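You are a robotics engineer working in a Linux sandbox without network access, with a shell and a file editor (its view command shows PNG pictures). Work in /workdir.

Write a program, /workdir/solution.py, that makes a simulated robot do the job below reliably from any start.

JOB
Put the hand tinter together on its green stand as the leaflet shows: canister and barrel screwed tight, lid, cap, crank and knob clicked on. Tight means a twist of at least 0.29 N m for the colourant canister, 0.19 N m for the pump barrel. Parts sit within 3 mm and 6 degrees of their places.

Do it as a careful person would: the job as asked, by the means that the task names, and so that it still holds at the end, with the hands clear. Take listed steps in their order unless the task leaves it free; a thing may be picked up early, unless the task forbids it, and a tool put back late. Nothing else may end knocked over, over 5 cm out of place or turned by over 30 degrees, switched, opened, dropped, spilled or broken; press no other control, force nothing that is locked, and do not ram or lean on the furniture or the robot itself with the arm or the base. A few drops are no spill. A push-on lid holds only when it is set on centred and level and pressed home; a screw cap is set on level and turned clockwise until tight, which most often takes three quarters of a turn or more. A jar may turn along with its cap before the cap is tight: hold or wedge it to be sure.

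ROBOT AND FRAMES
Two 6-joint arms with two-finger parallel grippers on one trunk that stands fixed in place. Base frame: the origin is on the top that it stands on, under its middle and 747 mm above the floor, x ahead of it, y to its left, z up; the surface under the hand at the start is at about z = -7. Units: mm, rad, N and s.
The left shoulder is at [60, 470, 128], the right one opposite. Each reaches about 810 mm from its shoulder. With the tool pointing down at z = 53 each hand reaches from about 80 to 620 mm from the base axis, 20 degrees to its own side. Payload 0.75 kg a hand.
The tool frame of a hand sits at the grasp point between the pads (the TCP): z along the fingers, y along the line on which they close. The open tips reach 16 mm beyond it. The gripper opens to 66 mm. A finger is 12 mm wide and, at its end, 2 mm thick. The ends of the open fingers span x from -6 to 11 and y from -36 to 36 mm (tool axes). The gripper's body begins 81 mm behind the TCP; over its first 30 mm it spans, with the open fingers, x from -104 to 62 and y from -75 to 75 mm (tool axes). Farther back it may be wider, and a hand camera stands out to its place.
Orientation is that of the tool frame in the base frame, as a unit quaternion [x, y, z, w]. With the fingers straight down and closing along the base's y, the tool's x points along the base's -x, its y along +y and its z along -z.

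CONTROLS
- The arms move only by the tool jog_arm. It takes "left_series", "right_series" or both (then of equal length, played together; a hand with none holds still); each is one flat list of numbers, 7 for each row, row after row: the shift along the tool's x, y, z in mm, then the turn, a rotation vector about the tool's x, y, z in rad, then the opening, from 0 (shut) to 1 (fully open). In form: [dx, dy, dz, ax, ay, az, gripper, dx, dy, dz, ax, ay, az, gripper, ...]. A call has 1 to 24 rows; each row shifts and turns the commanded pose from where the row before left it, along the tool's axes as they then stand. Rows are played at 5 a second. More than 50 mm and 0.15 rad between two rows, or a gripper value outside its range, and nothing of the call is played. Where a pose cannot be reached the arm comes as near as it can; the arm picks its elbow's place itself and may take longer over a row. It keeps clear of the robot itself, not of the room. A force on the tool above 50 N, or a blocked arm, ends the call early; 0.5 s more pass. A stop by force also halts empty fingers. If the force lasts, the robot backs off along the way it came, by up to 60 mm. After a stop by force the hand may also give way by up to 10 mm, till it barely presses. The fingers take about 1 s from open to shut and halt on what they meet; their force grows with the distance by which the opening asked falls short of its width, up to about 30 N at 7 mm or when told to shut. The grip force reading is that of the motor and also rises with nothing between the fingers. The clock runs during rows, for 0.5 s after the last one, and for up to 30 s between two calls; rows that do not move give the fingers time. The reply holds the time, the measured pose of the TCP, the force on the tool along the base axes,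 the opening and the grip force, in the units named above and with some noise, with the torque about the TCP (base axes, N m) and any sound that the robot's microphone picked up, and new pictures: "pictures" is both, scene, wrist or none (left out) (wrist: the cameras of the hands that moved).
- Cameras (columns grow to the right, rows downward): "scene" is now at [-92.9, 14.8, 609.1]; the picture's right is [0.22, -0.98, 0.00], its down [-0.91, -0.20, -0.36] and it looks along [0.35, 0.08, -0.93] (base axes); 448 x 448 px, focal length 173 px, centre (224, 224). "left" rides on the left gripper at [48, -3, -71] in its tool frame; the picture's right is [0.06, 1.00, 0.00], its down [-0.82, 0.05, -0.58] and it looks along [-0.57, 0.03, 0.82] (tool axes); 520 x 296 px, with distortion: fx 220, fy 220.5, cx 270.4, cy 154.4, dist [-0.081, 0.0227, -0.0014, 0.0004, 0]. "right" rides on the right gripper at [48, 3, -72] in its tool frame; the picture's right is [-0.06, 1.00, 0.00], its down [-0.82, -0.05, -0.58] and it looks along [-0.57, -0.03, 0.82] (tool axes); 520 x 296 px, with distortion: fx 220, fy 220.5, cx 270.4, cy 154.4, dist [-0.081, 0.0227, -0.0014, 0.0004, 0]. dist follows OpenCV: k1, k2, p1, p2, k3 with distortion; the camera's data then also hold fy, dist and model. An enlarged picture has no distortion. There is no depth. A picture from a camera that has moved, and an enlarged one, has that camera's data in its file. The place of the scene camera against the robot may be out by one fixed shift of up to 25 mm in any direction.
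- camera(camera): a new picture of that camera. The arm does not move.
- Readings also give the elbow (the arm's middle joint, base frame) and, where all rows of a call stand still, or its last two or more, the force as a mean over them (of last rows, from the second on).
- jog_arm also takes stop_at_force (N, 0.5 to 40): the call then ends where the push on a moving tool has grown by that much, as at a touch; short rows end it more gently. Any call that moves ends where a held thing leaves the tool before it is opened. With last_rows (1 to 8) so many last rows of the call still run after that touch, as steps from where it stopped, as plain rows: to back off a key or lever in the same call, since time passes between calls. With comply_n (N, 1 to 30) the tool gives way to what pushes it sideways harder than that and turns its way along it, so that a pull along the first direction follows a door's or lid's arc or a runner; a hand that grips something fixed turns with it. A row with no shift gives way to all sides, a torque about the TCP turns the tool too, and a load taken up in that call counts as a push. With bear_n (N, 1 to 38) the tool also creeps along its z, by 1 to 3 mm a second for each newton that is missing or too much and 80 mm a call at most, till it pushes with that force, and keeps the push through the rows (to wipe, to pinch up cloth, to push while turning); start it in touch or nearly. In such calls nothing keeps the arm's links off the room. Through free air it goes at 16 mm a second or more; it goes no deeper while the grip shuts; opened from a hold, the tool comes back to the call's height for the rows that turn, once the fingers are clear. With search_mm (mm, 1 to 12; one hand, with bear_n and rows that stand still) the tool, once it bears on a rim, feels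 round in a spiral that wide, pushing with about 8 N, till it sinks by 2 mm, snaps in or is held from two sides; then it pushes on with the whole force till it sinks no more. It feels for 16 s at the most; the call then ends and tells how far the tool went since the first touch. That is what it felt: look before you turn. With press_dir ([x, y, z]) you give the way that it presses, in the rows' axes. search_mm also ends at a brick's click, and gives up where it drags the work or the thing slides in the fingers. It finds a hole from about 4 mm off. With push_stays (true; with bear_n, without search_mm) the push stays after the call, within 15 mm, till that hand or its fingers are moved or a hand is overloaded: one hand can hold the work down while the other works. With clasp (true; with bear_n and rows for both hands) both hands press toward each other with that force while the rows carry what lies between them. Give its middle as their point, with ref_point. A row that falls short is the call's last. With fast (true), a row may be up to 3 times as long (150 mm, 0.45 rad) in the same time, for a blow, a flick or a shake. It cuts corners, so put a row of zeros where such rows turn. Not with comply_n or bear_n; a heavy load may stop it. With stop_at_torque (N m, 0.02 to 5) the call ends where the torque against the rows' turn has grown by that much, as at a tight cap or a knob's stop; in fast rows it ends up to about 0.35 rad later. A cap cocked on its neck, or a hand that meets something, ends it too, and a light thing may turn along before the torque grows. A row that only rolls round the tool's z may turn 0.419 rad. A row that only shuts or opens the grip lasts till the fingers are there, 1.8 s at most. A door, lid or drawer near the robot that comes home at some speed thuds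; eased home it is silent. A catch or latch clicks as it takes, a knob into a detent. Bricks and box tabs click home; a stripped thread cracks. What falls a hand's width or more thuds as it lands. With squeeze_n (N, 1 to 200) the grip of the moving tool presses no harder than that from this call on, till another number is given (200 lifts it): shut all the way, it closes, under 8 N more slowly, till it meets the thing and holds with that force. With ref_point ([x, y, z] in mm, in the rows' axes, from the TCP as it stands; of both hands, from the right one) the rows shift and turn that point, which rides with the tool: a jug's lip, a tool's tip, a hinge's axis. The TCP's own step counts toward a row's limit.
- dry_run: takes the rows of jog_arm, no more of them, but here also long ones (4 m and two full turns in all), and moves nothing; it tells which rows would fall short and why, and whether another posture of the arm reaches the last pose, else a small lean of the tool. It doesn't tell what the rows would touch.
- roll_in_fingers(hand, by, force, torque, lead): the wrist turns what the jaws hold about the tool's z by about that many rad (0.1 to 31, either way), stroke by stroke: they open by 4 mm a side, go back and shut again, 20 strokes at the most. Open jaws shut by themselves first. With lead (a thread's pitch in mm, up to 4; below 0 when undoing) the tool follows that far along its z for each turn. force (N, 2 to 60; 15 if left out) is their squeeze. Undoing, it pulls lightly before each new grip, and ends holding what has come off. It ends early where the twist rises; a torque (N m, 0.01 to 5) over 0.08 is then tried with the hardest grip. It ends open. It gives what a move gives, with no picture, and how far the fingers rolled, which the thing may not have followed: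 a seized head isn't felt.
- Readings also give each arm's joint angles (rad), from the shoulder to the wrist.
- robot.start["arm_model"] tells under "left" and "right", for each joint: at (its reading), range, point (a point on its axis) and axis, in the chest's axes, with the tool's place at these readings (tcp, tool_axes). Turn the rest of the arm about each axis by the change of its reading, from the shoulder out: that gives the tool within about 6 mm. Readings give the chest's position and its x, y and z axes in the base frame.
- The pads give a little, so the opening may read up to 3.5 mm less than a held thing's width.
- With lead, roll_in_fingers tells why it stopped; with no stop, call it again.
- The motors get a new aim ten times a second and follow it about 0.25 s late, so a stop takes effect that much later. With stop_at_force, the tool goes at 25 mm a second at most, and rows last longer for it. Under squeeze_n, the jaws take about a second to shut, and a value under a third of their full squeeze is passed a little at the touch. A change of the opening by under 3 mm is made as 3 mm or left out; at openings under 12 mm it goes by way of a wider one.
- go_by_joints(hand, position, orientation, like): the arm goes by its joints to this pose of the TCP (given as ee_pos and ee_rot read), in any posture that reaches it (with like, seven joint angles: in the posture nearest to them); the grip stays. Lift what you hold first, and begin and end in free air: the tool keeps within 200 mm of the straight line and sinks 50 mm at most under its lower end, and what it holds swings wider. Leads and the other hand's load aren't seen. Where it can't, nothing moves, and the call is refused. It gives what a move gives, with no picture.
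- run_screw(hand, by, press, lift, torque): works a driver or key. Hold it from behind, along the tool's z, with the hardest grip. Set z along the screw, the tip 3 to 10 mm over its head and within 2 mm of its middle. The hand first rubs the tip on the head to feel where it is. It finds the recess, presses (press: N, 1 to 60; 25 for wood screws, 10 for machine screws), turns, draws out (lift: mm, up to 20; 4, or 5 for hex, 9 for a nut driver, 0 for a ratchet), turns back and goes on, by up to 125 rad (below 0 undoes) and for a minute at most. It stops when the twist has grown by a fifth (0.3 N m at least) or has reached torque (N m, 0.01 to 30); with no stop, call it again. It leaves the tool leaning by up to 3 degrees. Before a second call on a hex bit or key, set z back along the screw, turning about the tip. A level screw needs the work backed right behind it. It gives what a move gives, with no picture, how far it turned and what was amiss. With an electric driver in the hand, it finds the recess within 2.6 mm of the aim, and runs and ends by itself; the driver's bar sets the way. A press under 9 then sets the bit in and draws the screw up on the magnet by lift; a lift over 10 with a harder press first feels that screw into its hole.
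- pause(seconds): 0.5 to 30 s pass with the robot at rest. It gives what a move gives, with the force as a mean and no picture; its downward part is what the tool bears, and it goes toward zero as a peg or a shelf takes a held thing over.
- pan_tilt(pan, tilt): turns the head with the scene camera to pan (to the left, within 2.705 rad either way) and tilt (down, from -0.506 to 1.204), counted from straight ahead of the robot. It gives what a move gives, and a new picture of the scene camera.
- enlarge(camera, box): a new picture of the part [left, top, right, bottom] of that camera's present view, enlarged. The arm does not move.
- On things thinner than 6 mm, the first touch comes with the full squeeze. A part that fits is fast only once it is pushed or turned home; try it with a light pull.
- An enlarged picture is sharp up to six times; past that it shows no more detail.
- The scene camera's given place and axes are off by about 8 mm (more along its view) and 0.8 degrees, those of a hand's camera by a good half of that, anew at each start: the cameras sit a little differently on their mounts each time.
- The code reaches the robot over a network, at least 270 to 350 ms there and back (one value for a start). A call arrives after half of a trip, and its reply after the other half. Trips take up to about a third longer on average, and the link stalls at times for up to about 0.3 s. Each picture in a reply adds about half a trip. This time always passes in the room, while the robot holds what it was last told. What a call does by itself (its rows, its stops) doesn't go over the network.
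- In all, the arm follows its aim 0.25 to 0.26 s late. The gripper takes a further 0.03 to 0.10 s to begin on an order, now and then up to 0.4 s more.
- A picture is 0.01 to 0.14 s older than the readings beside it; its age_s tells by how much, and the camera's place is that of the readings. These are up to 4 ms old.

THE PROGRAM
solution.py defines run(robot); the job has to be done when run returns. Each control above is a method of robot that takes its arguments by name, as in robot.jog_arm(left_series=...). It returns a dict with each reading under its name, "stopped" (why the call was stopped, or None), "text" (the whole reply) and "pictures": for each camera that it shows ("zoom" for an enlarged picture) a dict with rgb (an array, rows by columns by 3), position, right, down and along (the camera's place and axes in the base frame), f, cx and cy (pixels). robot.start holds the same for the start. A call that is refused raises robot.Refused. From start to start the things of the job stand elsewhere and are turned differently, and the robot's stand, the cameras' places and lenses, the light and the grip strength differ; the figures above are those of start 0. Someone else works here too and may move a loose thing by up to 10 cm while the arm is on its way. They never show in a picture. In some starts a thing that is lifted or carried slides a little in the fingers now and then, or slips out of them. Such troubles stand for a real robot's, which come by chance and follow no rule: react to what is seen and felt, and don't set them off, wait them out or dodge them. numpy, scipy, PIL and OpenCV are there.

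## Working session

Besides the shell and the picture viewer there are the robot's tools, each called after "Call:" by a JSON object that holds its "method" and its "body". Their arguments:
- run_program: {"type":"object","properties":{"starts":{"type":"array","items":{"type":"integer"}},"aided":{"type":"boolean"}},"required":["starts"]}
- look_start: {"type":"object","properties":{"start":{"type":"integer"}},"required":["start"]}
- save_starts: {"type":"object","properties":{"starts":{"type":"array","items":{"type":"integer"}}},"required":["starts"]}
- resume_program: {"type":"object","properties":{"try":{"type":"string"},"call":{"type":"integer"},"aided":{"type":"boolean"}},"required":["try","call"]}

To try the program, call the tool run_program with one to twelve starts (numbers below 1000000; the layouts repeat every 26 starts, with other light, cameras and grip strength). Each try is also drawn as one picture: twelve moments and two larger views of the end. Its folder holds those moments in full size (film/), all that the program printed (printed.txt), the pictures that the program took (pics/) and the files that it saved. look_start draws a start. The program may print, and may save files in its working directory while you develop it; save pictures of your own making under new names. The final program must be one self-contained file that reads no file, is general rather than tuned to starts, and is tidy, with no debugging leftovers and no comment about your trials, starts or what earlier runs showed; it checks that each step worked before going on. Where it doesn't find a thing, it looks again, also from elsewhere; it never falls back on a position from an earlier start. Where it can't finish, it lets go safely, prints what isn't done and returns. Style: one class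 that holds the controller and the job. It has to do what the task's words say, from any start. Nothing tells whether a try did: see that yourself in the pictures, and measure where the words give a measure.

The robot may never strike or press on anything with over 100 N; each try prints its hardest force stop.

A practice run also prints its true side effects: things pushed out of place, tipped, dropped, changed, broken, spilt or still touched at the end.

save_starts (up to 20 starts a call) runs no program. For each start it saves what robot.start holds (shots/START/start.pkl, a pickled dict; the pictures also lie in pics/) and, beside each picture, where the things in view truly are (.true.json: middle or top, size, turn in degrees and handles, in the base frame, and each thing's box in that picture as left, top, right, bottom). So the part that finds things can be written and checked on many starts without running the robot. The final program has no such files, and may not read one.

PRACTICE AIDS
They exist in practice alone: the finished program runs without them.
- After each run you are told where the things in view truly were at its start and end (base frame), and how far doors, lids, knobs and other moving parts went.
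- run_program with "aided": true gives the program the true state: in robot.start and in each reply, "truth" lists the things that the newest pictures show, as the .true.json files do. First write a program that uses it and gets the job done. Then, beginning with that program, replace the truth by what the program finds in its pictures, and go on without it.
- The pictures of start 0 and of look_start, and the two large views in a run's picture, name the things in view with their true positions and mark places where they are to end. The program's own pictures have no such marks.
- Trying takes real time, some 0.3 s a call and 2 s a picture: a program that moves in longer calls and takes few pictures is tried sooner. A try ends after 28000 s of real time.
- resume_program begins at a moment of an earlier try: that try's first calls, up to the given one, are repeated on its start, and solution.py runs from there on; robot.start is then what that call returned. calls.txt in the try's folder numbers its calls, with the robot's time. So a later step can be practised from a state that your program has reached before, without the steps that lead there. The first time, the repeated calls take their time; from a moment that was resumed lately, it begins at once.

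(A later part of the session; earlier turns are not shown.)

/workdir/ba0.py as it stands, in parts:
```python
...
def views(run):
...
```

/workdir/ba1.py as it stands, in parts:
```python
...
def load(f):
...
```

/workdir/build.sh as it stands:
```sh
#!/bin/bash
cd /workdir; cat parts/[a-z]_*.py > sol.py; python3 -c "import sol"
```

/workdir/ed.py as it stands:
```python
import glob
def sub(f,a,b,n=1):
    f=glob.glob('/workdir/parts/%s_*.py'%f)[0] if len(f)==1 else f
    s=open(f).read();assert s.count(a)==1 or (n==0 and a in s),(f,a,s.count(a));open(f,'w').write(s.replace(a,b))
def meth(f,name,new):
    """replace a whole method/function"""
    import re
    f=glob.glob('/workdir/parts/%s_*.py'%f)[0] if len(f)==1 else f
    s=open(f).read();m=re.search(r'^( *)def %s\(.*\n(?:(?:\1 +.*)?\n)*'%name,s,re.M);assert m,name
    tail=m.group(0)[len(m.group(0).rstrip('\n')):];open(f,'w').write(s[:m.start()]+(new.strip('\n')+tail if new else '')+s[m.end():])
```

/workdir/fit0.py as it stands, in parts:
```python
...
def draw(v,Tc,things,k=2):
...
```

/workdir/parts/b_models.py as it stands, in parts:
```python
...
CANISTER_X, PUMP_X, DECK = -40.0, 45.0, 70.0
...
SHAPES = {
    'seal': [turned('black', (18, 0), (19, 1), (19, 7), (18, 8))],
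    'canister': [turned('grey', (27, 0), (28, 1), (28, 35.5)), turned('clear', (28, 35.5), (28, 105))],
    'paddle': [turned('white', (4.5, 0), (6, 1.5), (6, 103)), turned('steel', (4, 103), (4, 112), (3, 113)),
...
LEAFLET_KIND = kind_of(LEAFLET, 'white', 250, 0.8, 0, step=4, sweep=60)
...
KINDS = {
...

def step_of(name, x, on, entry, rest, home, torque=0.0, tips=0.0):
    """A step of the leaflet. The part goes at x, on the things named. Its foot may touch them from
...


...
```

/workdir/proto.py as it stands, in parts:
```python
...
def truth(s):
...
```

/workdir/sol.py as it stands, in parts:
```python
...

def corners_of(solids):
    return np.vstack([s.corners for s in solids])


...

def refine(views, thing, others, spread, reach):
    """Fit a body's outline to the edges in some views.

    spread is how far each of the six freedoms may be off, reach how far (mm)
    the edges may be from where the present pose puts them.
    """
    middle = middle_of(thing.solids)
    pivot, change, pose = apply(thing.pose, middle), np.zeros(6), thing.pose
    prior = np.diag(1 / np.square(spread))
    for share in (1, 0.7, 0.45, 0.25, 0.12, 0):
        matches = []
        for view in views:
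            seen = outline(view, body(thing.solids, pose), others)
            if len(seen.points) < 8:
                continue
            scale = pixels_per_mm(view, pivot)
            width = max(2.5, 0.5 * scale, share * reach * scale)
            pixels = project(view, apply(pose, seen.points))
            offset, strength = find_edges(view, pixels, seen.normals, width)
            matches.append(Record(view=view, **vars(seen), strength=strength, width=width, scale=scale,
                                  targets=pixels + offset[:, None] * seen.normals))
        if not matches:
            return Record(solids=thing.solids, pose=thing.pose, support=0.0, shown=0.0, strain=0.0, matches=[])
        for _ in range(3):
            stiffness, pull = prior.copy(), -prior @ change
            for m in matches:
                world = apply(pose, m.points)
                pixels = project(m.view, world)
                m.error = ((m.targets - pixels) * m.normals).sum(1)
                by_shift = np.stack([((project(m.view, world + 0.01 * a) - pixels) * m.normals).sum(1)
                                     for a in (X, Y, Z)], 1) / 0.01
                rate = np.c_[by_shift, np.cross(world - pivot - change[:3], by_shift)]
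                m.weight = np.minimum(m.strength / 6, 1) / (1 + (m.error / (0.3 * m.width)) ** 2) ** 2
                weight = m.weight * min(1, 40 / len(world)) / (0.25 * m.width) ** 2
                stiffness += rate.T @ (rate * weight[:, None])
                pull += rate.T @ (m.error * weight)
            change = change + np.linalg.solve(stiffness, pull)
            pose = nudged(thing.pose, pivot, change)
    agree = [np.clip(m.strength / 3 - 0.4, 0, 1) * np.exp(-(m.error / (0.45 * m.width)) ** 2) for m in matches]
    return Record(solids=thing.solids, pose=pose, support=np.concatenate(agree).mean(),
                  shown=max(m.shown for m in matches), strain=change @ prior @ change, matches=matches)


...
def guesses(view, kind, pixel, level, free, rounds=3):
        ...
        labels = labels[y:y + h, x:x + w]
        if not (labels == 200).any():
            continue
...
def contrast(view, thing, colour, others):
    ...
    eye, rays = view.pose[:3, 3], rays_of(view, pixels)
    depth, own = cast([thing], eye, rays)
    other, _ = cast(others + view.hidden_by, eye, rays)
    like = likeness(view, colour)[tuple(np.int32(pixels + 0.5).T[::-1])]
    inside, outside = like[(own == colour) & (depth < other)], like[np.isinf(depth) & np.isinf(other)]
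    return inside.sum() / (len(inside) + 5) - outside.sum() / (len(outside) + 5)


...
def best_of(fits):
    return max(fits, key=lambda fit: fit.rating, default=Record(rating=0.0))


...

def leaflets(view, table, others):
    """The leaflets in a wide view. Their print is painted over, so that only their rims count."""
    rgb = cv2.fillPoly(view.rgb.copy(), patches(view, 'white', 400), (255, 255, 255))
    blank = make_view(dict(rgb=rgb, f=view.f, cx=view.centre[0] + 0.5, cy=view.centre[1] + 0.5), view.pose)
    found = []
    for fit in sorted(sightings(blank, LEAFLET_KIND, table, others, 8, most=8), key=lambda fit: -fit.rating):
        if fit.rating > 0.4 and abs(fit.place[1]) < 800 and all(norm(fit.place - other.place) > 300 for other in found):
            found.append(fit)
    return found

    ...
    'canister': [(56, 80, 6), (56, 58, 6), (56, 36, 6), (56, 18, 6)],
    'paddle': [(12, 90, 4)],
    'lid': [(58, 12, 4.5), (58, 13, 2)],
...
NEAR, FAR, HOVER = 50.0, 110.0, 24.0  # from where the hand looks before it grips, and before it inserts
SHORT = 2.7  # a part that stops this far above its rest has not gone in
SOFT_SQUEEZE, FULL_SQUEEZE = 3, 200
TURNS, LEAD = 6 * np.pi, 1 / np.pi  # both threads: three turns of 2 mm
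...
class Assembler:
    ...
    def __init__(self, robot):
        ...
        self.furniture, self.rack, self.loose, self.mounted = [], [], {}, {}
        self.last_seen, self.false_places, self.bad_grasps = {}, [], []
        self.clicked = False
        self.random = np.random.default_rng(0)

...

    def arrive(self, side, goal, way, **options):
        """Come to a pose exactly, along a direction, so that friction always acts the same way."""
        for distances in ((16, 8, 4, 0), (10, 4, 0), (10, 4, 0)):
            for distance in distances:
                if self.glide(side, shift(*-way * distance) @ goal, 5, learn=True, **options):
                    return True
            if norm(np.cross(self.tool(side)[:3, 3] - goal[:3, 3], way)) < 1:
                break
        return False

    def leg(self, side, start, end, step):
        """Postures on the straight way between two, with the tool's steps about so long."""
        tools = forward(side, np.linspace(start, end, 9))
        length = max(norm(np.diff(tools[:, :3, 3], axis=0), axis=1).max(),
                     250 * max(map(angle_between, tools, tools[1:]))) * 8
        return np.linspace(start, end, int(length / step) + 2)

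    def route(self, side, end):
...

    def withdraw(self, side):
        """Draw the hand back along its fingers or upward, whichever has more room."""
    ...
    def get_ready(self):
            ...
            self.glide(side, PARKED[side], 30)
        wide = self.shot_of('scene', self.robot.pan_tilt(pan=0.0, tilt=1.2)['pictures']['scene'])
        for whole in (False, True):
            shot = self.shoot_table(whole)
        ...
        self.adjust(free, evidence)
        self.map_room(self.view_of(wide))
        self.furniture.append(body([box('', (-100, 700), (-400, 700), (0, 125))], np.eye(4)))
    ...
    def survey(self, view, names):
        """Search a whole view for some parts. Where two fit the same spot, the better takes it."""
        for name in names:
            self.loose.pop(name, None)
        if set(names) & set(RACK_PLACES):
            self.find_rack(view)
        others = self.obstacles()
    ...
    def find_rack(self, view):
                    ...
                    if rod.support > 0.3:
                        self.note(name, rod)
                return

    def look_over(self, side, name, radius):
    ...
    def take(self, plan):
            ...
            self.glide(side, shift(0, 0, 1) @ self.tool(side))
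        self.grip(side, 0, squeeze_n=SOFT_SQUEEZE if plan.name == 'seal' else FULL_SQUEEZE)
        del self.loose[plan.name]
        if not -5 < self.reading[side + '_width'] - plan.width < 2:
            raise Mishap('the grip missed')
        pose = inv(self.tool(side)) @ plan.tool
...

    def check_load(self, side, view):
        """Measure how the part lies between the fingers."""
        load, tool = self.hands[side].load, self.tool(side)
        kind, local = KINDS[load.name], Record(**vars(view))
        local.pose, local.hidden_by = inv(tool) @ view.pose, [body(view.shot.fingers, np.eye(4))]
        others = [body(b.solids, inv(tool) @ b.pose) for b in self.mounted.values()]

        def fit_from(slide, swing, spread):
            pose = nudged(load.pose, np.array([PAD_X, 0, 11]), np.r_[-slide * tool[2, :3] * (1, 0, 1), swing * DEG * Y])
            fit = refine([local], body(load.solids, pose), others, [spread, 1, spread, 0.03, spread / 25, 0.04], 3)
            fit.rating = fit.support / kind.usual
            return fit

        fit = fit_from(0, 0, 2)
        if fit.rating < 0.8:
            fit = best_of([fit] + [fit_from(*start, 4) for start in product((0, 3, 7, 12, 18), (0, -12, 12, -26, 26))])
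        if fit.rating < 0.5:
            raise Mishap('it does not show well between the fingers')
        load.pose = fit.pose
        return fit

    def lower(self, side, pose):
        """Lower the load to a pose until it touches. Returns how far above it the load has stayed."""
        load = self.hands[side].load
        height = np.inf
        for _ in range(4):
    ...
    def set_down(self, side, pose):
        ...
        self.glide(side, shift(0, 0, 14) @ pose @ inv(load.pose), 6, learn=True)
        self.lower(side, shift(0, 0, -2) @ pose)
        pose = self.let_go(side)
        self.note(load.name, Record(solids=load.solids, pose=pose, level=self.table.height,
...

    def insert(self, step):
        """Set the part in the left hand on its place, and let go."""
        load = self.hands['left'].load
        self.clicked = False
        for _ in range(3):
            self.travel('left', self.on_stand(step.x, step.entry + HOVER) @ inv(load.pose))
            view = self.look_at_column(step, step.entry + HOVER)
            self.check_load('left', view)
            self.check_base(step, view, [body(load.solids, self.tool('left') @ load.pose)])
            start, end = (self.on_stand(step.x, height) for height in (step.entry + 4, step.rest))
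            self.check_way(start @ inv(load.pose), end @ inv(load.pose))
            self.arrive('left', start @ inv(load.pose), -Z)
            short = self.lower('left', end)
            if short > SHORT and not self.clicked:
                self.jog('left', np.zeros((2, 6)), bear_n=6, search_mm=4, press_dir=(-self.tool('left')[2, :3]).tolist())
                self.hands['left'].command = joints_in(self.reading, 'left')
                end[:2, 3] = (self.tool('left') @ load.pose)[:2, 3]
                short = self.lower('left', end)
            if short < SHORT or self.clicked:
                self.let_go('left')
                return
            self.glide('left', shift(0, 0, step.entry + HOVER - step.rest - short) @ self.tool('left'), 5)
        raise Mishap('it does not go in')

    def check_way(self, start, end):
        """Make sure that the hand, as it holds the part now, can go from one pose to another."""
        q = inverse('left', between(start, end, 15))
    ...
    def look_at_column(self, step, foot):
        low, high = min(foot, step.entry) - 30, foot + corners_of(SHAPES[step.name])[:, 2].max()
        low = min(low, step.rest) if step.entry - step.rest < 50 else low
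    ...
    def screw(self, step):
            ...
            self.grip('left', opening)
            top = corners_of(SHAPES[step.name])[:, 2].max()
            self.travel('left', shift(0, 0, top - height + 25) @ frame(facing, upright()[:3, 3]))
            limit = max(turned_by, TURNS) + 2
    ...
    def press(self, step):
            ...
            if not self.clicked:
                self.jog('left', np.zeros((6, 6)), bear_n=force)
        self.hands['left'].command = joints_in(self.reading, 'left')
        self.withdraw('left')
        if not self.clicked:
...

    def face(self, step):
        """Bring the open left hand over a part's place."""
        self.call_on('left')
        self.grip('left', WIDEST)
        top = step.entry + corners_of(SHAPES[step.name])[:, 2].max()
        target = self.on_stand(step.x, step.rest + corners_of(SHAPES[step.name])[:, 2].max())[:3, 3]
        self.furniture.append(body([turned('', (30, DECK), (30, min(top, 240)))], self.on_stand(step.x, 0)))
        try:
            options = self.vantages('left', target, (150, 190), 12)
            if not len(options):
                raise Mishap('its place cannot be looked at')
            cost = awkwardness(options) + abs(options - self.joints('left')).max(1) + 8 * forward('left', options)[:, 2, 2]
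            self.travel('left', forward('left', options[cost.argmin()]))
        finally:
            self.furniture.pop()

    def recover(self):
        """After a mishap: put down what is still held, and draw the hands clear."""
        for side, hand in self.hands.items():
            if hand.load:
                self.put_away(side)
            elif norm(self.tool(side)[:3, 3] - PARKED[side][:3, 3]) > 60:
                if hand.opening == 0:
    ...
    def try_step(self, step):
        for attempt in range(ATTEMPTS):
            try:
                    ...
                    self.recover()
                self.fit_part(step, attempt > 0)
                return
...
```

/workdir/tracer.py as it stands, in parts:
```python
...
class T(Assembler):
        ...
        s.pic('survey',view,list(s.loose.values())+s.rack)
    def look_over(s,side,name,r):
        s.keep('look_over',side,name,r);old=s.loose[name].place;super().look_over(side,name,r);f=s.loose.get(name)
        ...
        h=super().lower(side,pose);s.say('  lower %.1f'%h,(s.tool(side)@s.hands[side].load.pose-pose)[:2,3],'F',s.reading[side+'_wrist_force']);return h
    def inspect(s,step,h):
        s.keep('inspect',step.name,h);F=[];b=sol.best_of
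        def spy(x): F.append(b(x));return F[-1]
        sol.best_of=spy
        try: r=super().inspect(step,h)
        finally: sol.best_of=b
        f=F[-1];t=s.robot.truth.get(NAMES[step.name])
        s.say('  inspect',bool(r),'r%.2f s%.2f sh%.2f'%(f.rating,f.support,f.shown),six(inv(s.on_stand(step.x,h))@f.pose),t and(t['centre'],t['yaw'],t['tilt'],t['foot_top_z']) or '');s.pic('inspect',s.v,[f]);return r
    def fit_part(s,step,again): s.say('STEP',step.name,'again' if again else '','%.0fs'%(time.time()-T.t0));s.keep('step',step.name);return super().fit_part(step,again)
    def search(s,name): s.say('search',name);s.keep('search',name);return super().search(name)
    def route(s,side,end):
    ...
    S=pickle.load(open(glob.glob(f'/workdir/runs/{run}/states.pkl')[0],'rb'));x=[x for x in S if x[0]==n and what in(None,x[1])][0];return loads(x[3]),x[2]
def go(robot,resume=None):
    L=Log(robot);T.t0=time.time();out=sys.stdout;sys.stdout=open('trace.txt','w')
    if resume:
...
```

View /workdir/runs/036_start1/film.png

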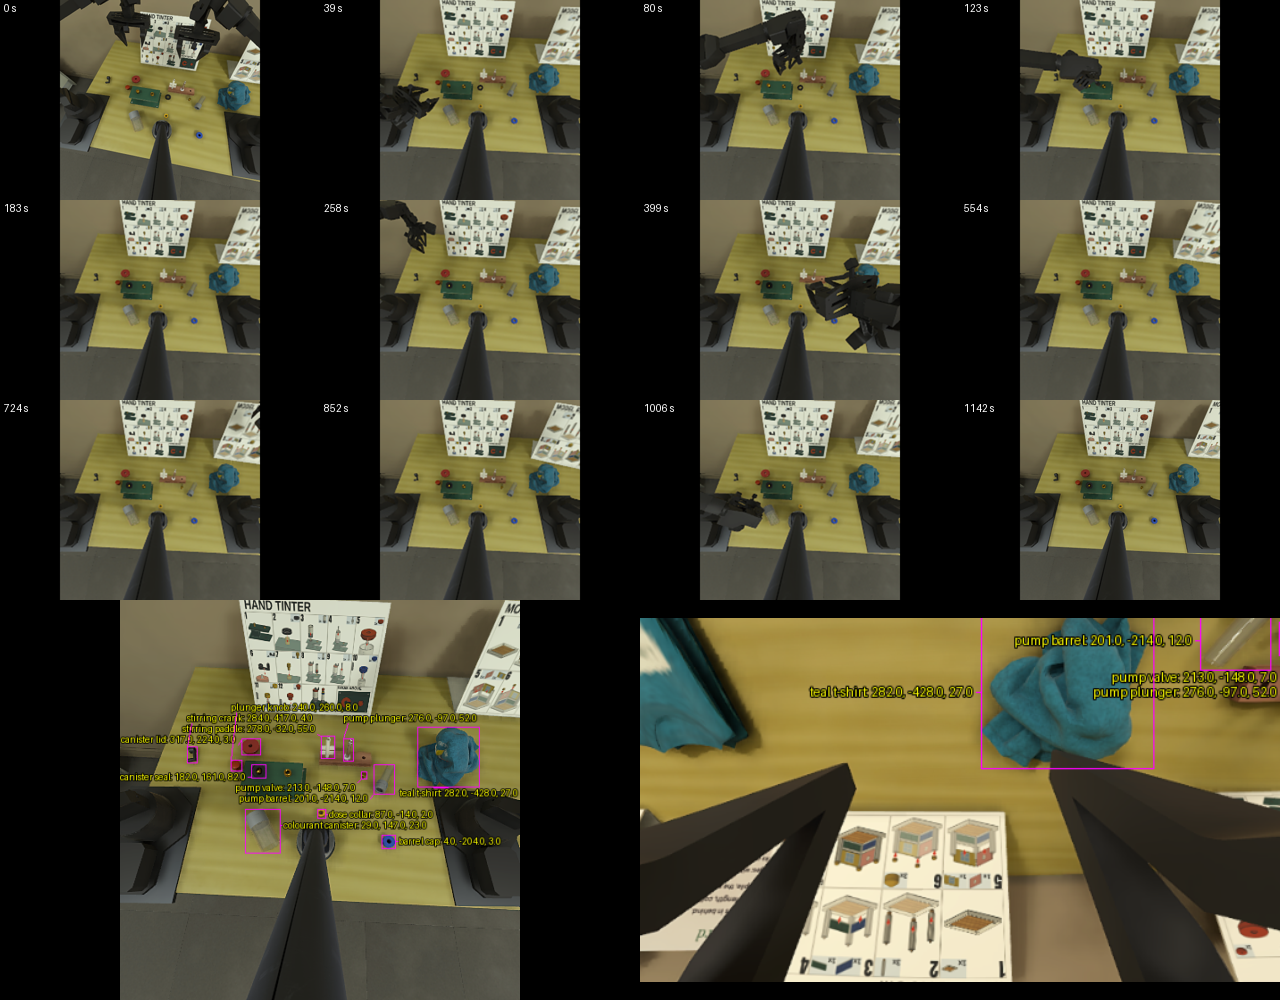

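```bash
cd /workdir && python3 - <<'E'
from ed import *
meth('c','refine','''
def refine(views, thing, others, spread, reach):
    """Fit a body's outline to the edges in some views.

    spread is how far each of the six freedoms may be off, reach how far (mm) the edges may be
    from where the present pose puts them. A seventh freedom takes up how blur swells an outline.
    """
    pivot, change, pose = apply(thing.pose, middle_of(thing.solids)), np.zeros(7), thing.pose
    prior = np.diag(1 / np.square([*spread, max(0.12, 0.3 / pixels_per_mm(views[0], pivot))]))
    for share in (1, 0.7, 0.45, 0.25, 0.12, 0):
        matches = []
        for view in views:
            seen = outline(view, body(thing.solids, pose), others)
            if len(seen.points) < 8:
                continue
            scale = pixels_per_mm(view, pivot)
            width = max(2.5, 0.5 * scale, share * reach * scale)
            pixels = project(view, apply(pose, seen.points))
            offset, strength = find_edges(view, pixels, seen.normals, width)
            matches.append(Record(view=view, **vars(seen), strength=strength, width=width, scale=scale,
                                  targets=pixels + offset[:, None] * seen.normals))
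        if not matches:
            return Record(solids=thing.solids, pose=thing.pose, support=0.0, shown=0.0, strain=0.0, matches=[])
        for _ in range(3):
            stiffness, pull = prior.copy(), -prior @ change
            for m in matches:
                world = apply(pose, m.points)
                pixels = project(m.view, world)
                m.error = ((m.targets - pixels) * m.normals).sum(1) - change[6] * m.scale
                by_shift = np.stack([((project(m.view, world + 0.01 * a) - pixels) * m.normals).sum(1)
                                     for a in (X, Y, Z)], 1) / 0.01
                rate = np.c_[by_shift, np.cross(world - pivot - change[:3], by_shift), np.full(len(world), m.scale)]
                m.weight = np.minimum(m.strength / 6, 1) / (1 + (m.error / (0.3 * m.width)) ** 2) ** 2
                weight = m.weight * min(1, 12 / len(world)) / (0.25 * m.width) ** 2
                stiffness += rate.T @ (rate * weight[:, None])
                pull += rate.T @ (m.error * weight)
            change = change + np.linalg.solve(stiffness, pull)
            pose = nudged(thing.pose, pivot, change[:6])
    agree = [np.clip(m.strength / 3 - 0.4, 0, 1) * np.exp(-(m.error / (0.45 * m.width)) ** 2) for m in matches]
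    return Record(solids=thing.solids, pose=pose, support=np.concatenate(agree).mean(),
                  shown=max(m.shown for m in matches), strain=change @ prior @ change, matches=matches)
'''.replace("min(1, 12 / len(world))","min(1, (10 + 30 * share) / len(world))"))
E
./build.sh; cat det1.py | head -60; python3 -c "
import pickle;c=pickle.load(open('/workdir/cal.pkl','rb'));print(type(c),c.keys() if hasattr(c,'keys') else len(c))"
```

```text
from det0 import *
from multiprocessing import Pool
def job(s):
    cv2.setNumThreads(1)
    t=time.time();w,v,st=scene(s);tr=first_truth(s);O=FIX+leaflets(w,-5,FIX)+heaps(w,-5)+[st];r=sightings(v,'rack',-5,O,6,3)[0];O.append(r)
    off=r.pose[:3,3]-tr['pump plunger']['centre'];out={}
    for n in SHAPES:
        if n in RACK_PLACES: continue
        c=np.array(tr[NAMES[n]]['centre'])+off if NAMES[n] in tr else np.full(3,9e3);F=sightings(v,n,-5,O,6,5)
        good=[f for f in F if norm((f.place-c)[:2])<20];bad=[f for f in F if norm((f.place-c)[:2])>=20]
        def what(f): return min(tr,key=lambda k:norm(f.place-off-tr[k]['centre'])).split()[-1]+'%.0f'%min(norm((f.place-off-tr[k]['centre'])[:2]) for k in tr)
        out[n]='%2d %-28s | %s'%(s,fmt(good[0],c) if good else '--' if c[0]<1e3 else 'hidden',fmt(bad[0],c)+what(bad[0]) if bad else '')
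    return out,time.time()-t
if __name__=='__main__':
    R=Pool(2).map(job,range(1,13));print([round(r[1]) for r in R])
    for n in R[0][0]:
        print(n)
        for a,b in zip(R[:6],R[6:]): print('  %-68s %s'%(a[0][n],b[0][n]))
<class 'dict'> dict_keys([1, 2, 3, 4, 5, 8, 10, 11, 12])
```

```bash
cd /workdir && cat > t1.py <<'E'
from tracer import *
ims=[]
for run,n in (('035_start1',48),('035_start1',99),('036_start1',54),('036_start4',68),('036_start0',53),('036_start8',48)):
    a,args=at(run,n,'check_load');v=lastview(a);l=a.hands['left'].load;tool=a.tool('left');w=a.reading['left_width']
    local=Record(**vars(v));local.pose=inv(tool)@v.pose;local.hidden_by=[body(v.shot.fingers,np.eye(4))]
    print(run,n,w)
    for p in (None,0,.5,1):
        k=(w+.8)/38 if p is not None else 1;y=l.pose[1,:3];x=np.cross(y,Z)
        S=frame(np.eye(3)+(k-1)*np.outer(y,y)+(k**-(p or 0)-1)*np.outer(x,x))
        f=refine([local],body(moved(l.solids,S),l.pose),[],[1.5,.7,1.5,.02,.15,.02],3)
        print('   ',p,'s%.2f'%f.support,'strain %.1f'%f.strain,apply(f.pose,[0,0,4])-apply(l.pose,[0,0,4]),untwist(f.pose@inv(l.pose))[3:]/DEG)
        if p==.5: ims.append(draw(local,[f],1,False))
cv2.imwrite('/tmp/m.png',np.vstack([np.hstack([cv2.resize(i,(520,296)) for i in ims[k:k+3]]) for k in (0,3)]))
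E
python3 t1.py
```

```text
035_start1 48 31.2
    None s0.42 strain 0.7 [-0.9  0.3 -0.4] [-0.1  1.   0.1]
    0 s0.98 strain 1.1 [-0.6  0.4 -1. ] [-0.1  1.   0. ]
    0.5 s0.44 strain 0.4 [ 0.2  0.1 -0.8] [0.  0.2 0. ]
    1 s0.45 strain 0.4 [-0.2  0.1 -0.7] [-0.1  3.6  0.1]
035_start1 99 32.3
    None s0.28 strain 0.4 [-0.8  0.3 -0.2] [-0.   0.2 -0. ]
    0 s0.93 strain 0.7 [-0.8 -0.4  0.1] [-0.1 -1.3 -0.1]
    0.5 s0.92 strain 2.3 [-1.6 -0.4  0.3] [-0.1  7.  -0.3]
    1 s0.55 strain 2.2 [-1.  -0.3 -0.1] [ 0.1 10.5  0.1]
036_start1 54 34.2
    None s0.57 strain 0.2 [-0.3  0.2  0.2] [-0.1 -0.2  0.1]
    0 s0.95 strain 0.4 [-0.1  0.4 -0.2] [-0.1 -0.2  0.1]
    0.5 s0.95 strain 0.5 [-0.3  0.4 -0.1] [-0.2  1.4  0.1]
    1 s0.96 strain 0.7 [-0.5  0.4 -0.1] [-0.2  2.9  0.1]
036_start4 68 34.6
    None s0.65 strain 1.6 [-0.8 -0.2  1.4] [ 0.1 -2.5 -0. ]
    0 s0.93 strain 0.2 [ 0.  -0.2 -0.5] [0.1 0.5 0. ]
    0.5 s0.93 strain 0.5 [-0.3 -0.3 -0.4] [-0.   4.4 -0.1]
    1 s0.94 strain 1.2 [-0.7 -0.3 -0.3] [-0.1  7.6 -0. ]
036_start0 53 36.1
    None s0.81 strain 0.4 [-0.5  0.1  0.5] [ 0.1 -3.   0. ]
    0 s0.86 strain 0.5 [-0.   0.1 -1. ] [0.1 0.2 0. ]
    0.5 s0.85 strain 0.5 [-0.2  0.1 -0.9] [0.1 2.1 0.1]
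    1 s0.84 strain 0.6 [-0.4  0.1 -0.8] [0.1 3.9 0. ]
036_start8 48 36.2
    None s0.88 strain 1.4 [-0.3 -0.1  1.6] [ 0.2 -2.3  0. ]
    0 s0.93 strain 0.2 [ 0.3 -0.2  0.3] [ 0.1  0.1 -0. ]
    0.5 s0.94 strain 0.2 [ 0.1 -0.2  0.4] [ 0.   1.8 -0. ]
    1 s0.94 strain 0.3 [-0.  -0.2  0.4] [-0.   3.3 -0.1]
```

View /tmp/m.png

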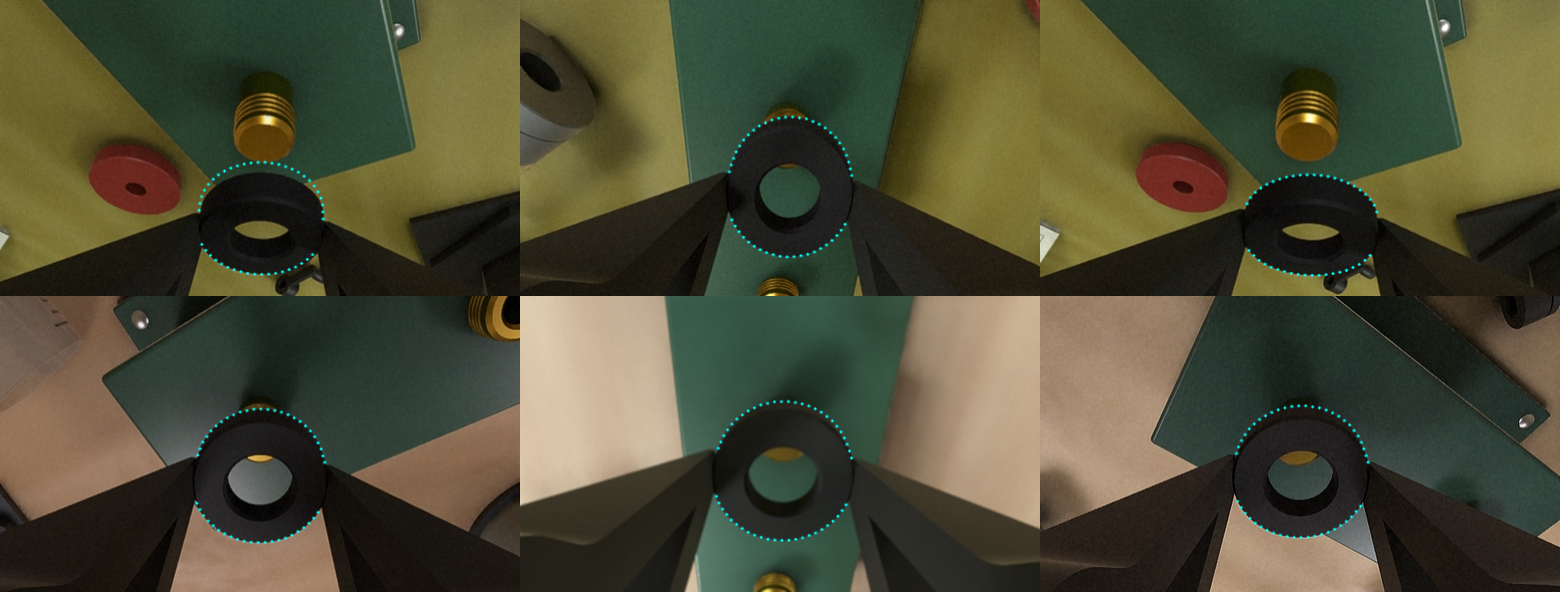

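```bash
cd /workdir && python3 - <<'E'
from ed import *
# steps
s=open('parts/b_models.py').read();s=s[:s.index('def step_of')]+'''def step_of(name, x, on, entry, caught, rest, home, torque=0.0, tips=0.0):
    """A step of the leaflet. The part goes at x, on the things named. By the height of its foot: it may
    touch them from entry on, can be let go once it is caught, and comes to rest. Then it is screwed
    home with a torque, or pressed home with the fingertips so far apart."""
    return Record(name=name, x=x, on=on.split(), entry=entry, caught=caught, rest=rest, home=home,
                  torque=torque, tips=tips, height=corners_of(SHAPES[name])[:, 2].max())


STEPS = [
    step_of('seal', CANISTER_X, 'stand', 91, 89, 70, 70),
    step_of('canister', CANISTER_X, 'stand seal', 91, 89.5, 84, 78, torque=0.29),
    step_of('paddle', CANISTER_X, 'stand canister', 183, 100, 94, 94),
    step_of('lid', CANISTER_X, 'stand canister', 207, 180.5, 177.5, 176.5, tips=30),
    step_of('crank', CANISTER_X, 'lid', 207, 201.5, 198, 197, tips=11),
    step_of('valve', PUMP_X, 'stand', 82, 76, 71, 71),
    step_of('barrel', PUMP_X, 'stand', 95, 78.7, 76, 70, torque=0.19),
    step_of('plunger', PUMP_X, 'stand barrel', 165, 150, 98, 98),
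    step_of('cap', PUMP_X, 'stand barrel', 204, 162.5, 159.5, 158.5, tips=22),
    step_of('collar', PUMP_X, 'lid cap', 204, 187, 176, 176),
    step_of('knob', PUMP_X, 'lid cap collar', 204, 198.5, 195, 194, tips=5),
]
SOFT = {'seal'}
''';open('parts/b_models.py','w').write(s)
sub('e',"'paddle': [(12, 90, 4)],","'paddle': [(12, 97, 4)],")
sub('f',"SHORT = 2.7  # a part that stops this far above its rest has not gone in\n","")
sub('f',"self.last_seen, self.false_places, self.bad_grasps = {}, [], []","self.racked, self.last_seen, self.false_places, self.bad_grasps = set(), {}, [], []")
sub('d',"    depth, own = cast([thing], eye, rays)\n    other, _ = cast(others + view.hidden_by, eye, rays)\n",
"""    depth, own = cast([opaque(thing)], eye, rays)
    other, _ = cast([*map(opaque, others), *view.hidden_by], eye, rays)
""")
sub('d',"like[np.isinf(depth) & np.isinf(other)]","like[np.isinf(cast([thing], eye, rays)[0]) & np.isinf(other)]")
sub('a',"def corners_of(solids):","""def opaque(thing):
    return body([s for s in thing.solids if s.colour != 'clear'], thing.pose)


def corners_of(solids):""")
sub('d',"        if not (labels == 200).any():","        if labels.max(initial=0) < 200 or labels.min() == 200:")
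sub('d',"""    return max(fits, key=lambda fit: fit.rating, default=Record(rating=0.0))""",
"""    return max(fits, key=lambda fit: fit.rating * (1 + fit.shown), default=Record(rating=0.0, shown=0.0))""")
meth('f','arrive','''
    def arrive(self, side, goal, way, **options):
        """Come to a pose along a direction, so that friction always acts the same way."""
        return any(self.glide(side, shift(*-way * distance) @ goal, 5, learn=True, **options)
                   for distance in (16, 8, 4, 0))

    def settle(self, side, point, target):
        """Bring a point of the tool's frame exactly over a target, by the wrist alone: it sticks least."""
        for _ in range(8):
            q = self.joints(side)
            miss = (target - apply(self.tool(side), point))[:2]
            if norm(miss) < 0.45 or norm(miss) > 6:
                return
            rates = [apply(forward(side, q + d) - forward(side, q), point)[:2] for d in 1e-3 * np.eye(6)[3:5]]
            q[3:5] += np.clip(1e-3 * np.linalg.lstsq(np.transpose(rates), miss, rcond=0.2)[0], -0.03, 0.03)
            self.follow(side, q[None], learn=True)
''')
sub('g',"""        wide = self.shot_of('scene', self.robot.pan_tilt(pan=0.0, tilt=1.2)['pictures']['scene'])
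""","""        wide = [self.shot_of('scene', self.robot.pan_tilt(pan=pan, tilt=tilt)['pictures']['scene'])
                for pan, tilt in ((0.6, 0.85), (-0.7, 0.85), (0.0, 0.85), (0.0, 1.2))]
""")
sub('g',"self.map_room(self.view_of(wide))","self.map_room(wide)",0)
meth('g','map_room','''
    def map_room(self, shots):
        """Note the leaflets that any of some wide views shows, and the cloth and table in the last one."""
        self.table.rim, self.furniture = None, []
        views = [self.view_of(shot) for shot in shots]
        found = [fit for view in views for fit in leaflets(view, self.table, self.trunk)]
        while found:
            self.furniture.append(best_of(found))
            found = [fit for fit in found if norm(fit.place - self.furniture[-1].place) > 300]
        self.furniture += heaps(views[-1], self.table.height)
        self.table.rim = table_rim(views[-1], self.table.height, stand_pose(self.errors)[:3, 3])
''')
meth('d','leaflets','''
def leaflets(view, table, others):
    """The leaflets in a wide view. Their print is painted over, so that only their rims count."""
    rgb = cv2.fillPoly(view.rgb.copy(), patches(view, 'white', 400), (255, 255, 255))
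    blank = make_view(dict(rgb=rgb, f=view.f, cx=view.centre[0] + 0.5, cy=view.centre[1] + 0.5), view.pose)
    return [fit for fit in sightings(blank, LEAFLET_KIND, table, others, 8, most=6)
            if fit.rating > 0.4 and abs(fit.place[:2]).max() < 850]
''')
sub('g',"""        for name in names:
            self.loose.pop(name, None)
        if set(names)""","""        for name in names:
            self.loose.pop(name, None)
        self.racked -= set(names)
        if set(names)""")
sub('g',"""                        self.note(name, rod)
""","""                        self.note(name, rod)
                        self.racked.add(name)
""")
meth('g','look_over','''
    def sight_again(self, view, name):
        """The best fit of a part near where it was seen before."""
        old, kind, others = self.loose[name], KINDS[name], self.obstacles(name)
        lean = 0.01 if old.level is not None else 0.1
        fits = [rated(view, kind, refine([view], old, others, [4, 4, 3, lean, lean, 0.1], 4), others)]
        fits[0].level = old.level
        if old.level is not None:
            pixel = project(view, apply(old.pose, middle_of([s for s in kind.solids if s.colour == kind.colour])))
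            fits.append(sighting(view, kind, pixel, old.level, others, unmasked(view, kind.colour, self.fixed()), 3))
        return best_of(fits)

    def look_over(self, side, name, radius):
        """Look at a part from nearby, and bring it and what lies round it up to date."""
        view, missing, racked = self.look(side, self.loose[name].place, radius), {}, set(self.racked)
        for other, old in list(self.loose.items()):
            if other == name or (norm(old.place - self.last_seen[name]) < 130 and other not in racked
                                 and outline(view, old, self.obstacles(other)).shown > 0.7):
                fit = None if other in racked else self.sight_again(view, other)
                if fit and fit.rating > 0.55:
                    self.note(other, fit)
                else:
                    missing[other] = old
        self.survey(view, list(missing))
        if name not in self.loose:
            self.false_places.append((name, missing.pop(name).place))
        self.loose = {**missing, **self.loose}
''')
sub('h',"SOFT_SQUEEZE if plan.name == 'seal' else","SOFT_SQUEEZE if plan.name in SOFT else")
meth('h','check_load','''
    def check_load(self, side, view):
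        """Measure how the part lies between the fingers: it may have slid or swung."""
        load, tool = self.hands[side].load, self.tool(side)
        kind, local = KINDS[load.name], Record(**vars(view))
        local.pose, local.hidden_by = inv(tool) @ view.pose, [body(view.shot.fingers, np.eye(4))]
        others = [body(b.solids, inv(tool) @ b.pose) for b in self.mounted.values()]
        squash = 1 - (self.reading[side + '_width'] + 0.8) / load.width if load.name in SOFT else 0
        solids = moved(load.solids, frame(np.eye(3) - squash * np.outer(load.pose[1, :3], load.pose[1, :3])))

        def fit_from(slide, swing, spread):
            pose = nudged(load.pose, np.array([PAD_X, 0, 11]), np.r_[-slide * tool[2, :3] * (1, 0, 1), swing * DEG * Y])
            fit = refine([local], body(solids, pose), others, [spread, 0.8, spread, 0.02, spread / 25, 0.03], 3)
            fit.rating = fit.support / kind.usual - 0.01 * fit.strain
            return fit

        fit = fit_from(0, 0, 1)
        if fit.rating < 0.85:
            fit = max([fit] + [fit_from(*start, 3) for start in product((0, 3, 7, 12, 18), (0, -12, 12, -26, 26))],
                      key=lambda other: other.rating + 0.08 * (other is fit))
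        if fit.rating < 0.5:
            raise Mishap('it does not show well between the fingers')
        load.pose = fit.pose
        return fit
''')
meth('h','lower','''
    def lower(self, side, height, enough):
        """Lower the load straight down to a height, or until it bears on something. Returns its height.

        A touch above the height that is enough may be friction, so it is tried again while the load gains.
        """
        load = self.hands[side].load
        reached = (self.tool(side) @ load.pose)[2, 3]
        goal = shift(0, 0, height - reached) @ self.tool(side)
        while True:
            for above in (*np.arange(reached - height - 8, 5, -10), 0):
                stopped = self.glide(side, shift(0, 0, above) @ goal, 3 if above else 2, stop_at_force=TOUCH)
                stopped |= self.reading[side + '_wrist_force'][2] > TOUCH + 1
                if stopped:
                    break
            before, reached = reached, (self.tool(side) @ load.pose)[2, 3]
            if not stopped or reached < enough or before - reached < 1.5:
                return reached
''')
sub('h',"        self.lower(side, shift(0, 0, -2) @ pose)\n","        self.lower(side, pose[2, 3] - 5, pose[2, 3] + 1)\n")
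meth('h','insert','''
    def insert(self, step):
        """Set the part in the left hand on its place, and let go."""
        load = self.hands['left'].load
        self.clicked = False
        for _ in range(3):
            self.travel('left', self.on_stand(step.x, step.entry + HOVER) @ inv(load.pose))
            view = self.look_at_column(step, step.entry + HOVER)
            self.check_load('left', view)
            self.check_base(step, view, [body(load.solids, self.tool('left') @ load.pose)])
            start, end = (self.on_stand(step.x, height) for height in (step.entry + 3, step.rest))
            self.check_way(start @ inv(load.pose), end @ inv(load.pose))
            self.arrive('left', start @ inv(load.pose), -Z)
            self.settle('left', load.pose[:3, 3], start[:3, 3])
            caught = self.on_stand(step.x, step.caught)[2, 3]
            lowest = (caught if step.name in SOFT else end[2, 3]) - 3
            reached = self.lower('left', lowest, caught)
            if reached > caught and not self.clicked:
                self.bear('left', 6, 2, search_mm=4)
                reached = self.lower('left', lowest, caught)
            if reached < caught or self.clicked:
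                self.let_go('left')
                return
            self.glide('left', shift(0, 0, start[2, 3] + HOVER - reached) @ self.tool('left'), 5)
        raise Mishap('it does not go in')
''')
sub('f',"    def withdraw(self, side):",'''    def bear(self, side, force, rows, **options):
        """Press straight down with a force, for the time of some rows."""
        down = -self.read_tool(side)[2, :3]
        self.jog(side, np.zeros((rows, 6)), bear_n=force, press_dir=(-self.tool(side)[2, :3]).tolist(), **options)
        self.hands[side].command = joints_in(self.reading, side)

    def withdraw(self, side):'''.replace("        down = -self.read_tool(side)[2, :3]\n",""))
sub('h',"""                self.jog('left', np.zeros((6, 6)), bear_n=force)
        self.hands['left'].command = joints_in(self.reading, 'left')
""","""                self.bear('left', force, 6)
""")
meth('h','inspect','''
    def inspect(self, step, heights):
        """Look at a part's place. Tells whether the part stands there, its foot at one of some heights.

        A part that hangs there in another way is noted as a loose one.
        """
        kind, view = KINDS[step.name], self.look_at_column(step, heights[0])
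        self.check_base(step, view, [body(kind.solids, self.on_stand(step.x, heights[0]))])
        place, others = self.on_stand(step.x, 0), list(self.mounted.values())

        def fit_from(pose, spread):
            spreads = [spread, spread, 4, spread / 30, spread / 30, 0.15]
            return rated(view, kind, refine([view], body(kind.solids, place @ pose), others, spreads, 4), others)

        fit = best_of(fit_from(shift(0, 0, foot), 1.5) for foot in {*heights, step.caught + 3, step.entry})
        if fit.rating < 0.75:
            leans, feet = ((22, 45), (step.entry - 5,)) if step.height < 50 else ((8,), (step.caught,))
            askew = [turn(Z, way * DEG) @ shift(lean / 15, 0, foot) @ turn(Y, lean * DEG) @ turn(Z, -way * DEG)
                     for way, lean, foot in product(range(0, 360, 45), leans, feet)]
            other = best_of(fit_from(pose, 5) for pose in askew)
            fit = other if other.rating > fit.rating + 0.15 else fit
        offset = inv(place) @ fit.pose
        lean, heading = np.arccos(min(offset[2, 2], 1)), 0 if kind.is_round else np.arctan2(offset[1, 0], offset[0, 0])
        stands = norm(offset[:2, 3]) < 3 and offset[2, 3] < max(heights) + 3.5 and max(lean / 2, abs(heading)) < 4 * DEG
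        self.loose.pop(step.name, None)
        if fit.rating > 0.55 and not stands:
            fit.level = None
            self.note(step.name, fit)
        return fit.rating > 0.55 and stands

    def confirm(self, step, *heights):
        """Inspect a part from where the hand is, and if that shows a fault, from elsewhere too."""
        if norm((self.tool('left') - self.on_stand(step.x, step.rest))[:2, 3]) < 90 and self.inspect(step, heights):
            return True
        self.face(step)
        return self.inspect(step, heights)
''')
meth('h','face','''
    def face(self, step):
        """Bring the open left hand where it sees a part's place aslant."""
        self.call_on('left')
        self.grip('left', WIDEST)
        target = self.on_stand(step.x, step.rest + step.height / 2)[:3, 3]
        column = turned('', (30, DECK), (30, min(step.entry, step.rest + 30) + step.height))
        self.furniture.append(body([column], self.on_stand(step.x, 0)))
        try:
            options = self.vantages('left', target, (150 + step.height / 2, 200 + step.height / 2), 12)
            options = self.random.permutation(options)[:60]
            if not len(options):
                raise Mishap('its place cannot be looked at')
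            part, others = body(SHAPES[step.name], self.on_stand(step.x, step.rest)), list(self.mounted.values())
            cameras = [Record(pose=tool @ self.mount('left'), hidden_by=[], **vars(HAND_LENS))
                       for tool in forward('left', options)]
            cost = [8 * abs(unit(c.pose[:3, 3] - target)[2] - 0.6) - 5 * outline(c, part, others).shown for c in cameras]
            cost += awkwardness(options) + abs(options - self.joints('left')).max(1) / 2
            self.travel('left', forward('left', options[cost.argmin()]))
        finally:
            self.furniture.pop()
''')
meth('h','fit_part','''
    def fit_part(self, step):
        """One attempt at a step of the leaflet."""
        was_brought = norm((self.last_seen.get(step.name, np.inf) - self.on_stand(step.x, 0)[:3, 3])[:2]) < 40
        if not (was_brought and self.confirm(step, step.rest, step.home)):
            self.fetch(step)
            self.insert(step)
            if not self.clicked and not self.confirm(step, step.rest):
                raise Mishap('it does not sit on its place')
        if step.torque:
            self.screw(step)
        if step.tips and not self.clicked:
            self.press(step)
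        if step.home < step.rest and not self.confirm(step, step.home):
            raise Mishap('it is not home')
        self.mounted[step.name] = body(SHAPES[step.name], stand_pose(self.errors) @ shift(step.x, 0, step.home))
''')
sub('h',"self.fit_part(step, attempt > 0)","self.fit_part(step)")
sub('h',"        for attempt in range(ATTEMPTS):","        self.clicked = False\n        for attempt in range(ATTEMPTS):")
sub('h',"foot + corners_of(SHAPES[step.name])[:, 2].max()","max(foot, step.entry if step.height < 50 else 0) + step.height")
sub('h',"            top = corners_of(SHAPES[step.name])[:, 2].max()\n","            top = step.height\n")
sub('h',"        del self.loose[plan.name]\n        if not -5","        del self.loose[plan.name]\n        self.racked.discard(plan.name)\n        if not -5")
meth('tracer.py','lower','''
    def lower(s,side,h,e):
        r=super().lower(side,h,e);p=inv(s.on_stand(0,0))@s.tool(side)@s.hands[side].load.pose;s.say('  lower',p[:3,3],'ok' if r<e else 'HIGH','F',s.reading[side+'_wrist_force']);return r
    def settle(s,side,p,t):
        n=s.n();m=lambda:(t-apply(s.tool(side),p))[:2];a=m();super().settle(side,p,t);s.say('  settle',s.n()-n,a,m())
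''')
meth('tracer.py','inspect','''
    def inspect(s,step,h):
        s.keep('inspect',step.name,h);F=[];b=sol.best_of
        def spy(x): F.append(b(x));return F[-1]
        sol.best_of=spy
        try: r=super().inspect(step,h)
        finally: sol.best_of=b
        f=F[-1] if F[-1].rating>F[0].rating+.15 else F[0];t=s.robot.truth.get(NAMES[step.name])
        s.say('  inspect',bool(r),'r%.2f s%.2f sh%.2f'%(f.rating,f.support,f.shown),six(inv(s.on_stand(step.x,h[0]))@f.pose),t and 'T %s yaw%.0f tilt%d foot%.0f'%(apply(inv(s.on_stand(step.x,0)),t['centre'])[:2].round(),(t['yaw']-s.errors[33]/DEG+180)%360-180,t['tilt'],t['foot_top_z'][0]-s.table.height) or '');s.pic('inspect',s.v,[f]);return r
''')
meth('tracer.py','fit_part','''
    def fit_part(s,step): s.say('STEP',step.name,'%.0fs'%(time.time()-T.t0));s.keep('step',step.name);return super().fit_part(step)
    def map_room(s,shots): super().map_room(shots);s.say('room',[(f.place[:2].round().tolist(),round(float(f.rating),2)) for f in s.furniture if hasattr(f,'place')])
''')
sub('tracer.py',"def go(robot,resume=None):\n","def go(robot,resume=None,attempts=3):\n    sol.ATTEMPTS=attempts\n")
E
./build.sh; cat > t2.py <<'E'
from tracer import *
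for run,n in (('036_start0',29),('036_start1',32),('036_start4',44),('036_start8',30)):
    a,_=at(run,n,'step');a.racked=set();out=[]
    a.say=lambda *x:None
    for st in STEPS:
        home=a.ease('left',st.name,a.on_stand(st.x,st.rest),st.entry-st.rest+HOVER)
        try: p=a.plan(st);r='%s%s%.0f'%(p.side[0],'D' if p.direct else 'v',p.score)
        except (Mishap,KeyError) as e: r='XX'
        out.append('%s %d %.0f %s'%(st.name[:4],len(home.index),home.score.max() if len(home.index) else -99,r))
        a.loose.pop(st.name,None);a.mounted[st.name]=body(SHAPES[st.name],a.on_stand(st.x,st.home))
    print(' | '.join(out))
E
python3 t2.py
```

```text
Traceback (most recent call last):
  File "/workdir/t2.py", line 7, in <module>
    try: p=a.plan(st);r='%s%s%.0f'%(p.side[0],'D' if p.direct else 'v',p.score)
           ~~~~~~^^^^
  File "/workdir/tracer.py", line 69, in plan
    s.keep('plan',step.name);t=time.time();p=super().plan(step)
    ~~~~~~^^^^^^^^^^^^^^^^^^
  File "/workdir/tracer.py", line 54, in keep
    def keep(s,what,*a): s.states.append((s.n(),what,a,dumps({k:slim(v) for k,v in vars(s).items() if k not in('robot','states','reading')})))
                                                       ~~~~~^^^^^^^^^^^^^^^^^^^^^^^^^^^^^^^^^^^^^^^^^^^^^^^^^^^^^^^^^^^^^^^^^^^^^^^^^^^^^^^^
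  File "/workdir/tracer.py", line 48, in dumps
    def dumps(o): b=io.BytesIO();Pk(b).dump(o);return b.getvalue()
                                 ~~~~~~~~~~^^^
_pickle.PicklingError: Can't pickle <function <lambda> at 0x7f34e64937e0>: attribute lookup <lambda> on __main__ failed
```

```bash
cd /workdir && sed -i 's/    a.say=lambda/    T.say=lambda/' t2.py && python3 t2.py
```

```text
seal 269 -6 lD-9 | cani 859 0 lD-15 | padd 226 -6 lD-8 | lid 539 -4 lD-6 | cran 397 0 XX | valv 222 0 lD-7 | barr 282 0 rv-21 | plun 159 0 lD-2 | cap 253 0 XX | coll 355 -1 lD-4 | knob 426 0 lD-5
seal 266 -6 lD-17 | cani 820 0 lD-14 | padd 218 -6 lD-7 | lid 511 -4 lD-6 | cran 384 0 lD-15 | valv 148 0 lD-7 | barr 180 0 rv-18 | plun 133 0 lD-5 | cap 188 0 XX | coll 289 -1 lD-14 | knob 368 0 lD-2
seal 270 -6 lD-9 | cani 820 0 lD-14 | padd 218 -6 lD-7 | lid 507 -4 lD-6 | cran 388 0 lD-22 | valv 153 0 lD-6 | barr 192 0 lD-13 | plun 134 0 lD-5 | cap 192 0 XX | coll 293 -1 lD-10 | knob 374 0 lD-6
seal 266 -6 lD-9 | cani 797 0 lD-8 | padd 211 -6 lD-11 | lid 489 -4 lD-6 | cran 377 0 lv-34 | valv 142 0 lD-7 | barr 184 0 rv-20 | plun 130 0 lD-5 | cap 198 0 lD-3 | coll 293 -1 lD-15 | knob 353 0 lD-3
```

```bash
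cd /workdir && cat > t3.py <<'E'
from tracer import *
for run,n in (('036_start0',29),('036_start1',32),('036_start4',44),('036_start8',30)):
    a,_=at(run,n,'step');a.racked=set()
    print({k:round(np.degrees(np.arccos(np.clip(v.pose[2,2],-1,1)))) for k,v in a.loose.items()})
a,_=at('036_start0',29,'step');g=grasps_of('cap');sl=lambda i:np.unique((g.key[i]//360//360)%360)
h=a.ease('left','cap',a.loose['cap'].pose,45);print(len(h.index),sl(h.index),sl(np.arange(len(g.key))))
for n in SHAPES: g=grasps_of(n);print(n,sl(np.arange(len(g.key))))
E
python3 t3.py
```

```text
{'paddle': 0, 'plunger': 0, 'canister': 90, 'barrel': 93, 'knob': 0, 'cap': 180, 'collar': 0, 'seal': 0, 'lid': 1, 'valve': 0}
{'paddle': 0, 'plunger': 0, 'barrel': 93, 'lid': 1, 'cap': 180, 'collar': 0, 'knob': 0, 'seal': 0, 'crank': 90, 'canister': 90, 'valve': 0}
{'paddle': 0, 'plunger': 0, 'barrel': 93, 'lid': 0, 'knob': 0, 'cap': 180, 'collar': 0, 'valve': 0, 'seal': 0, 'crank': 90, 'canister': 90}
{'paddle': 0, 'plunger': 0, 'barrel': 93, 'cap': 0, 'lid': 1, 'knob': 0, 'collar': 0, 'seal': 0, 'crank': 90, 'valve': 0, 'canister': 90}
12 [138] [  0  15  30  40  48  56  70  90 110 126 138]
seal [  0  15  30  40  48  56  70  90 110 126 138]
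canister [  0  15  30  40  48  56  70  90 110 126 138]
paddle [  0  15  30  40  48  56  70  90 110 126 138]
lid [  0  15  30  40  48  56  70  90 110 126 138]
crank [  0  15  30  40  48  56  70  90 110 126 138]
valve [  0  15  30  40  48  56  70  90 110 126 138]
barrel [  0  15  30  40  48  56  70  90 110 126 138]
plunger [  0  15  30  40  48  56  70  90 110 126 138]
cap [  0  15  30  40  48  56  70  90 110 126 138]
collar [  0  15  30  40  48  56  70  90 110 126 138]
knob [  0  15  30  40  48  56  70  90 110 126 138]
```

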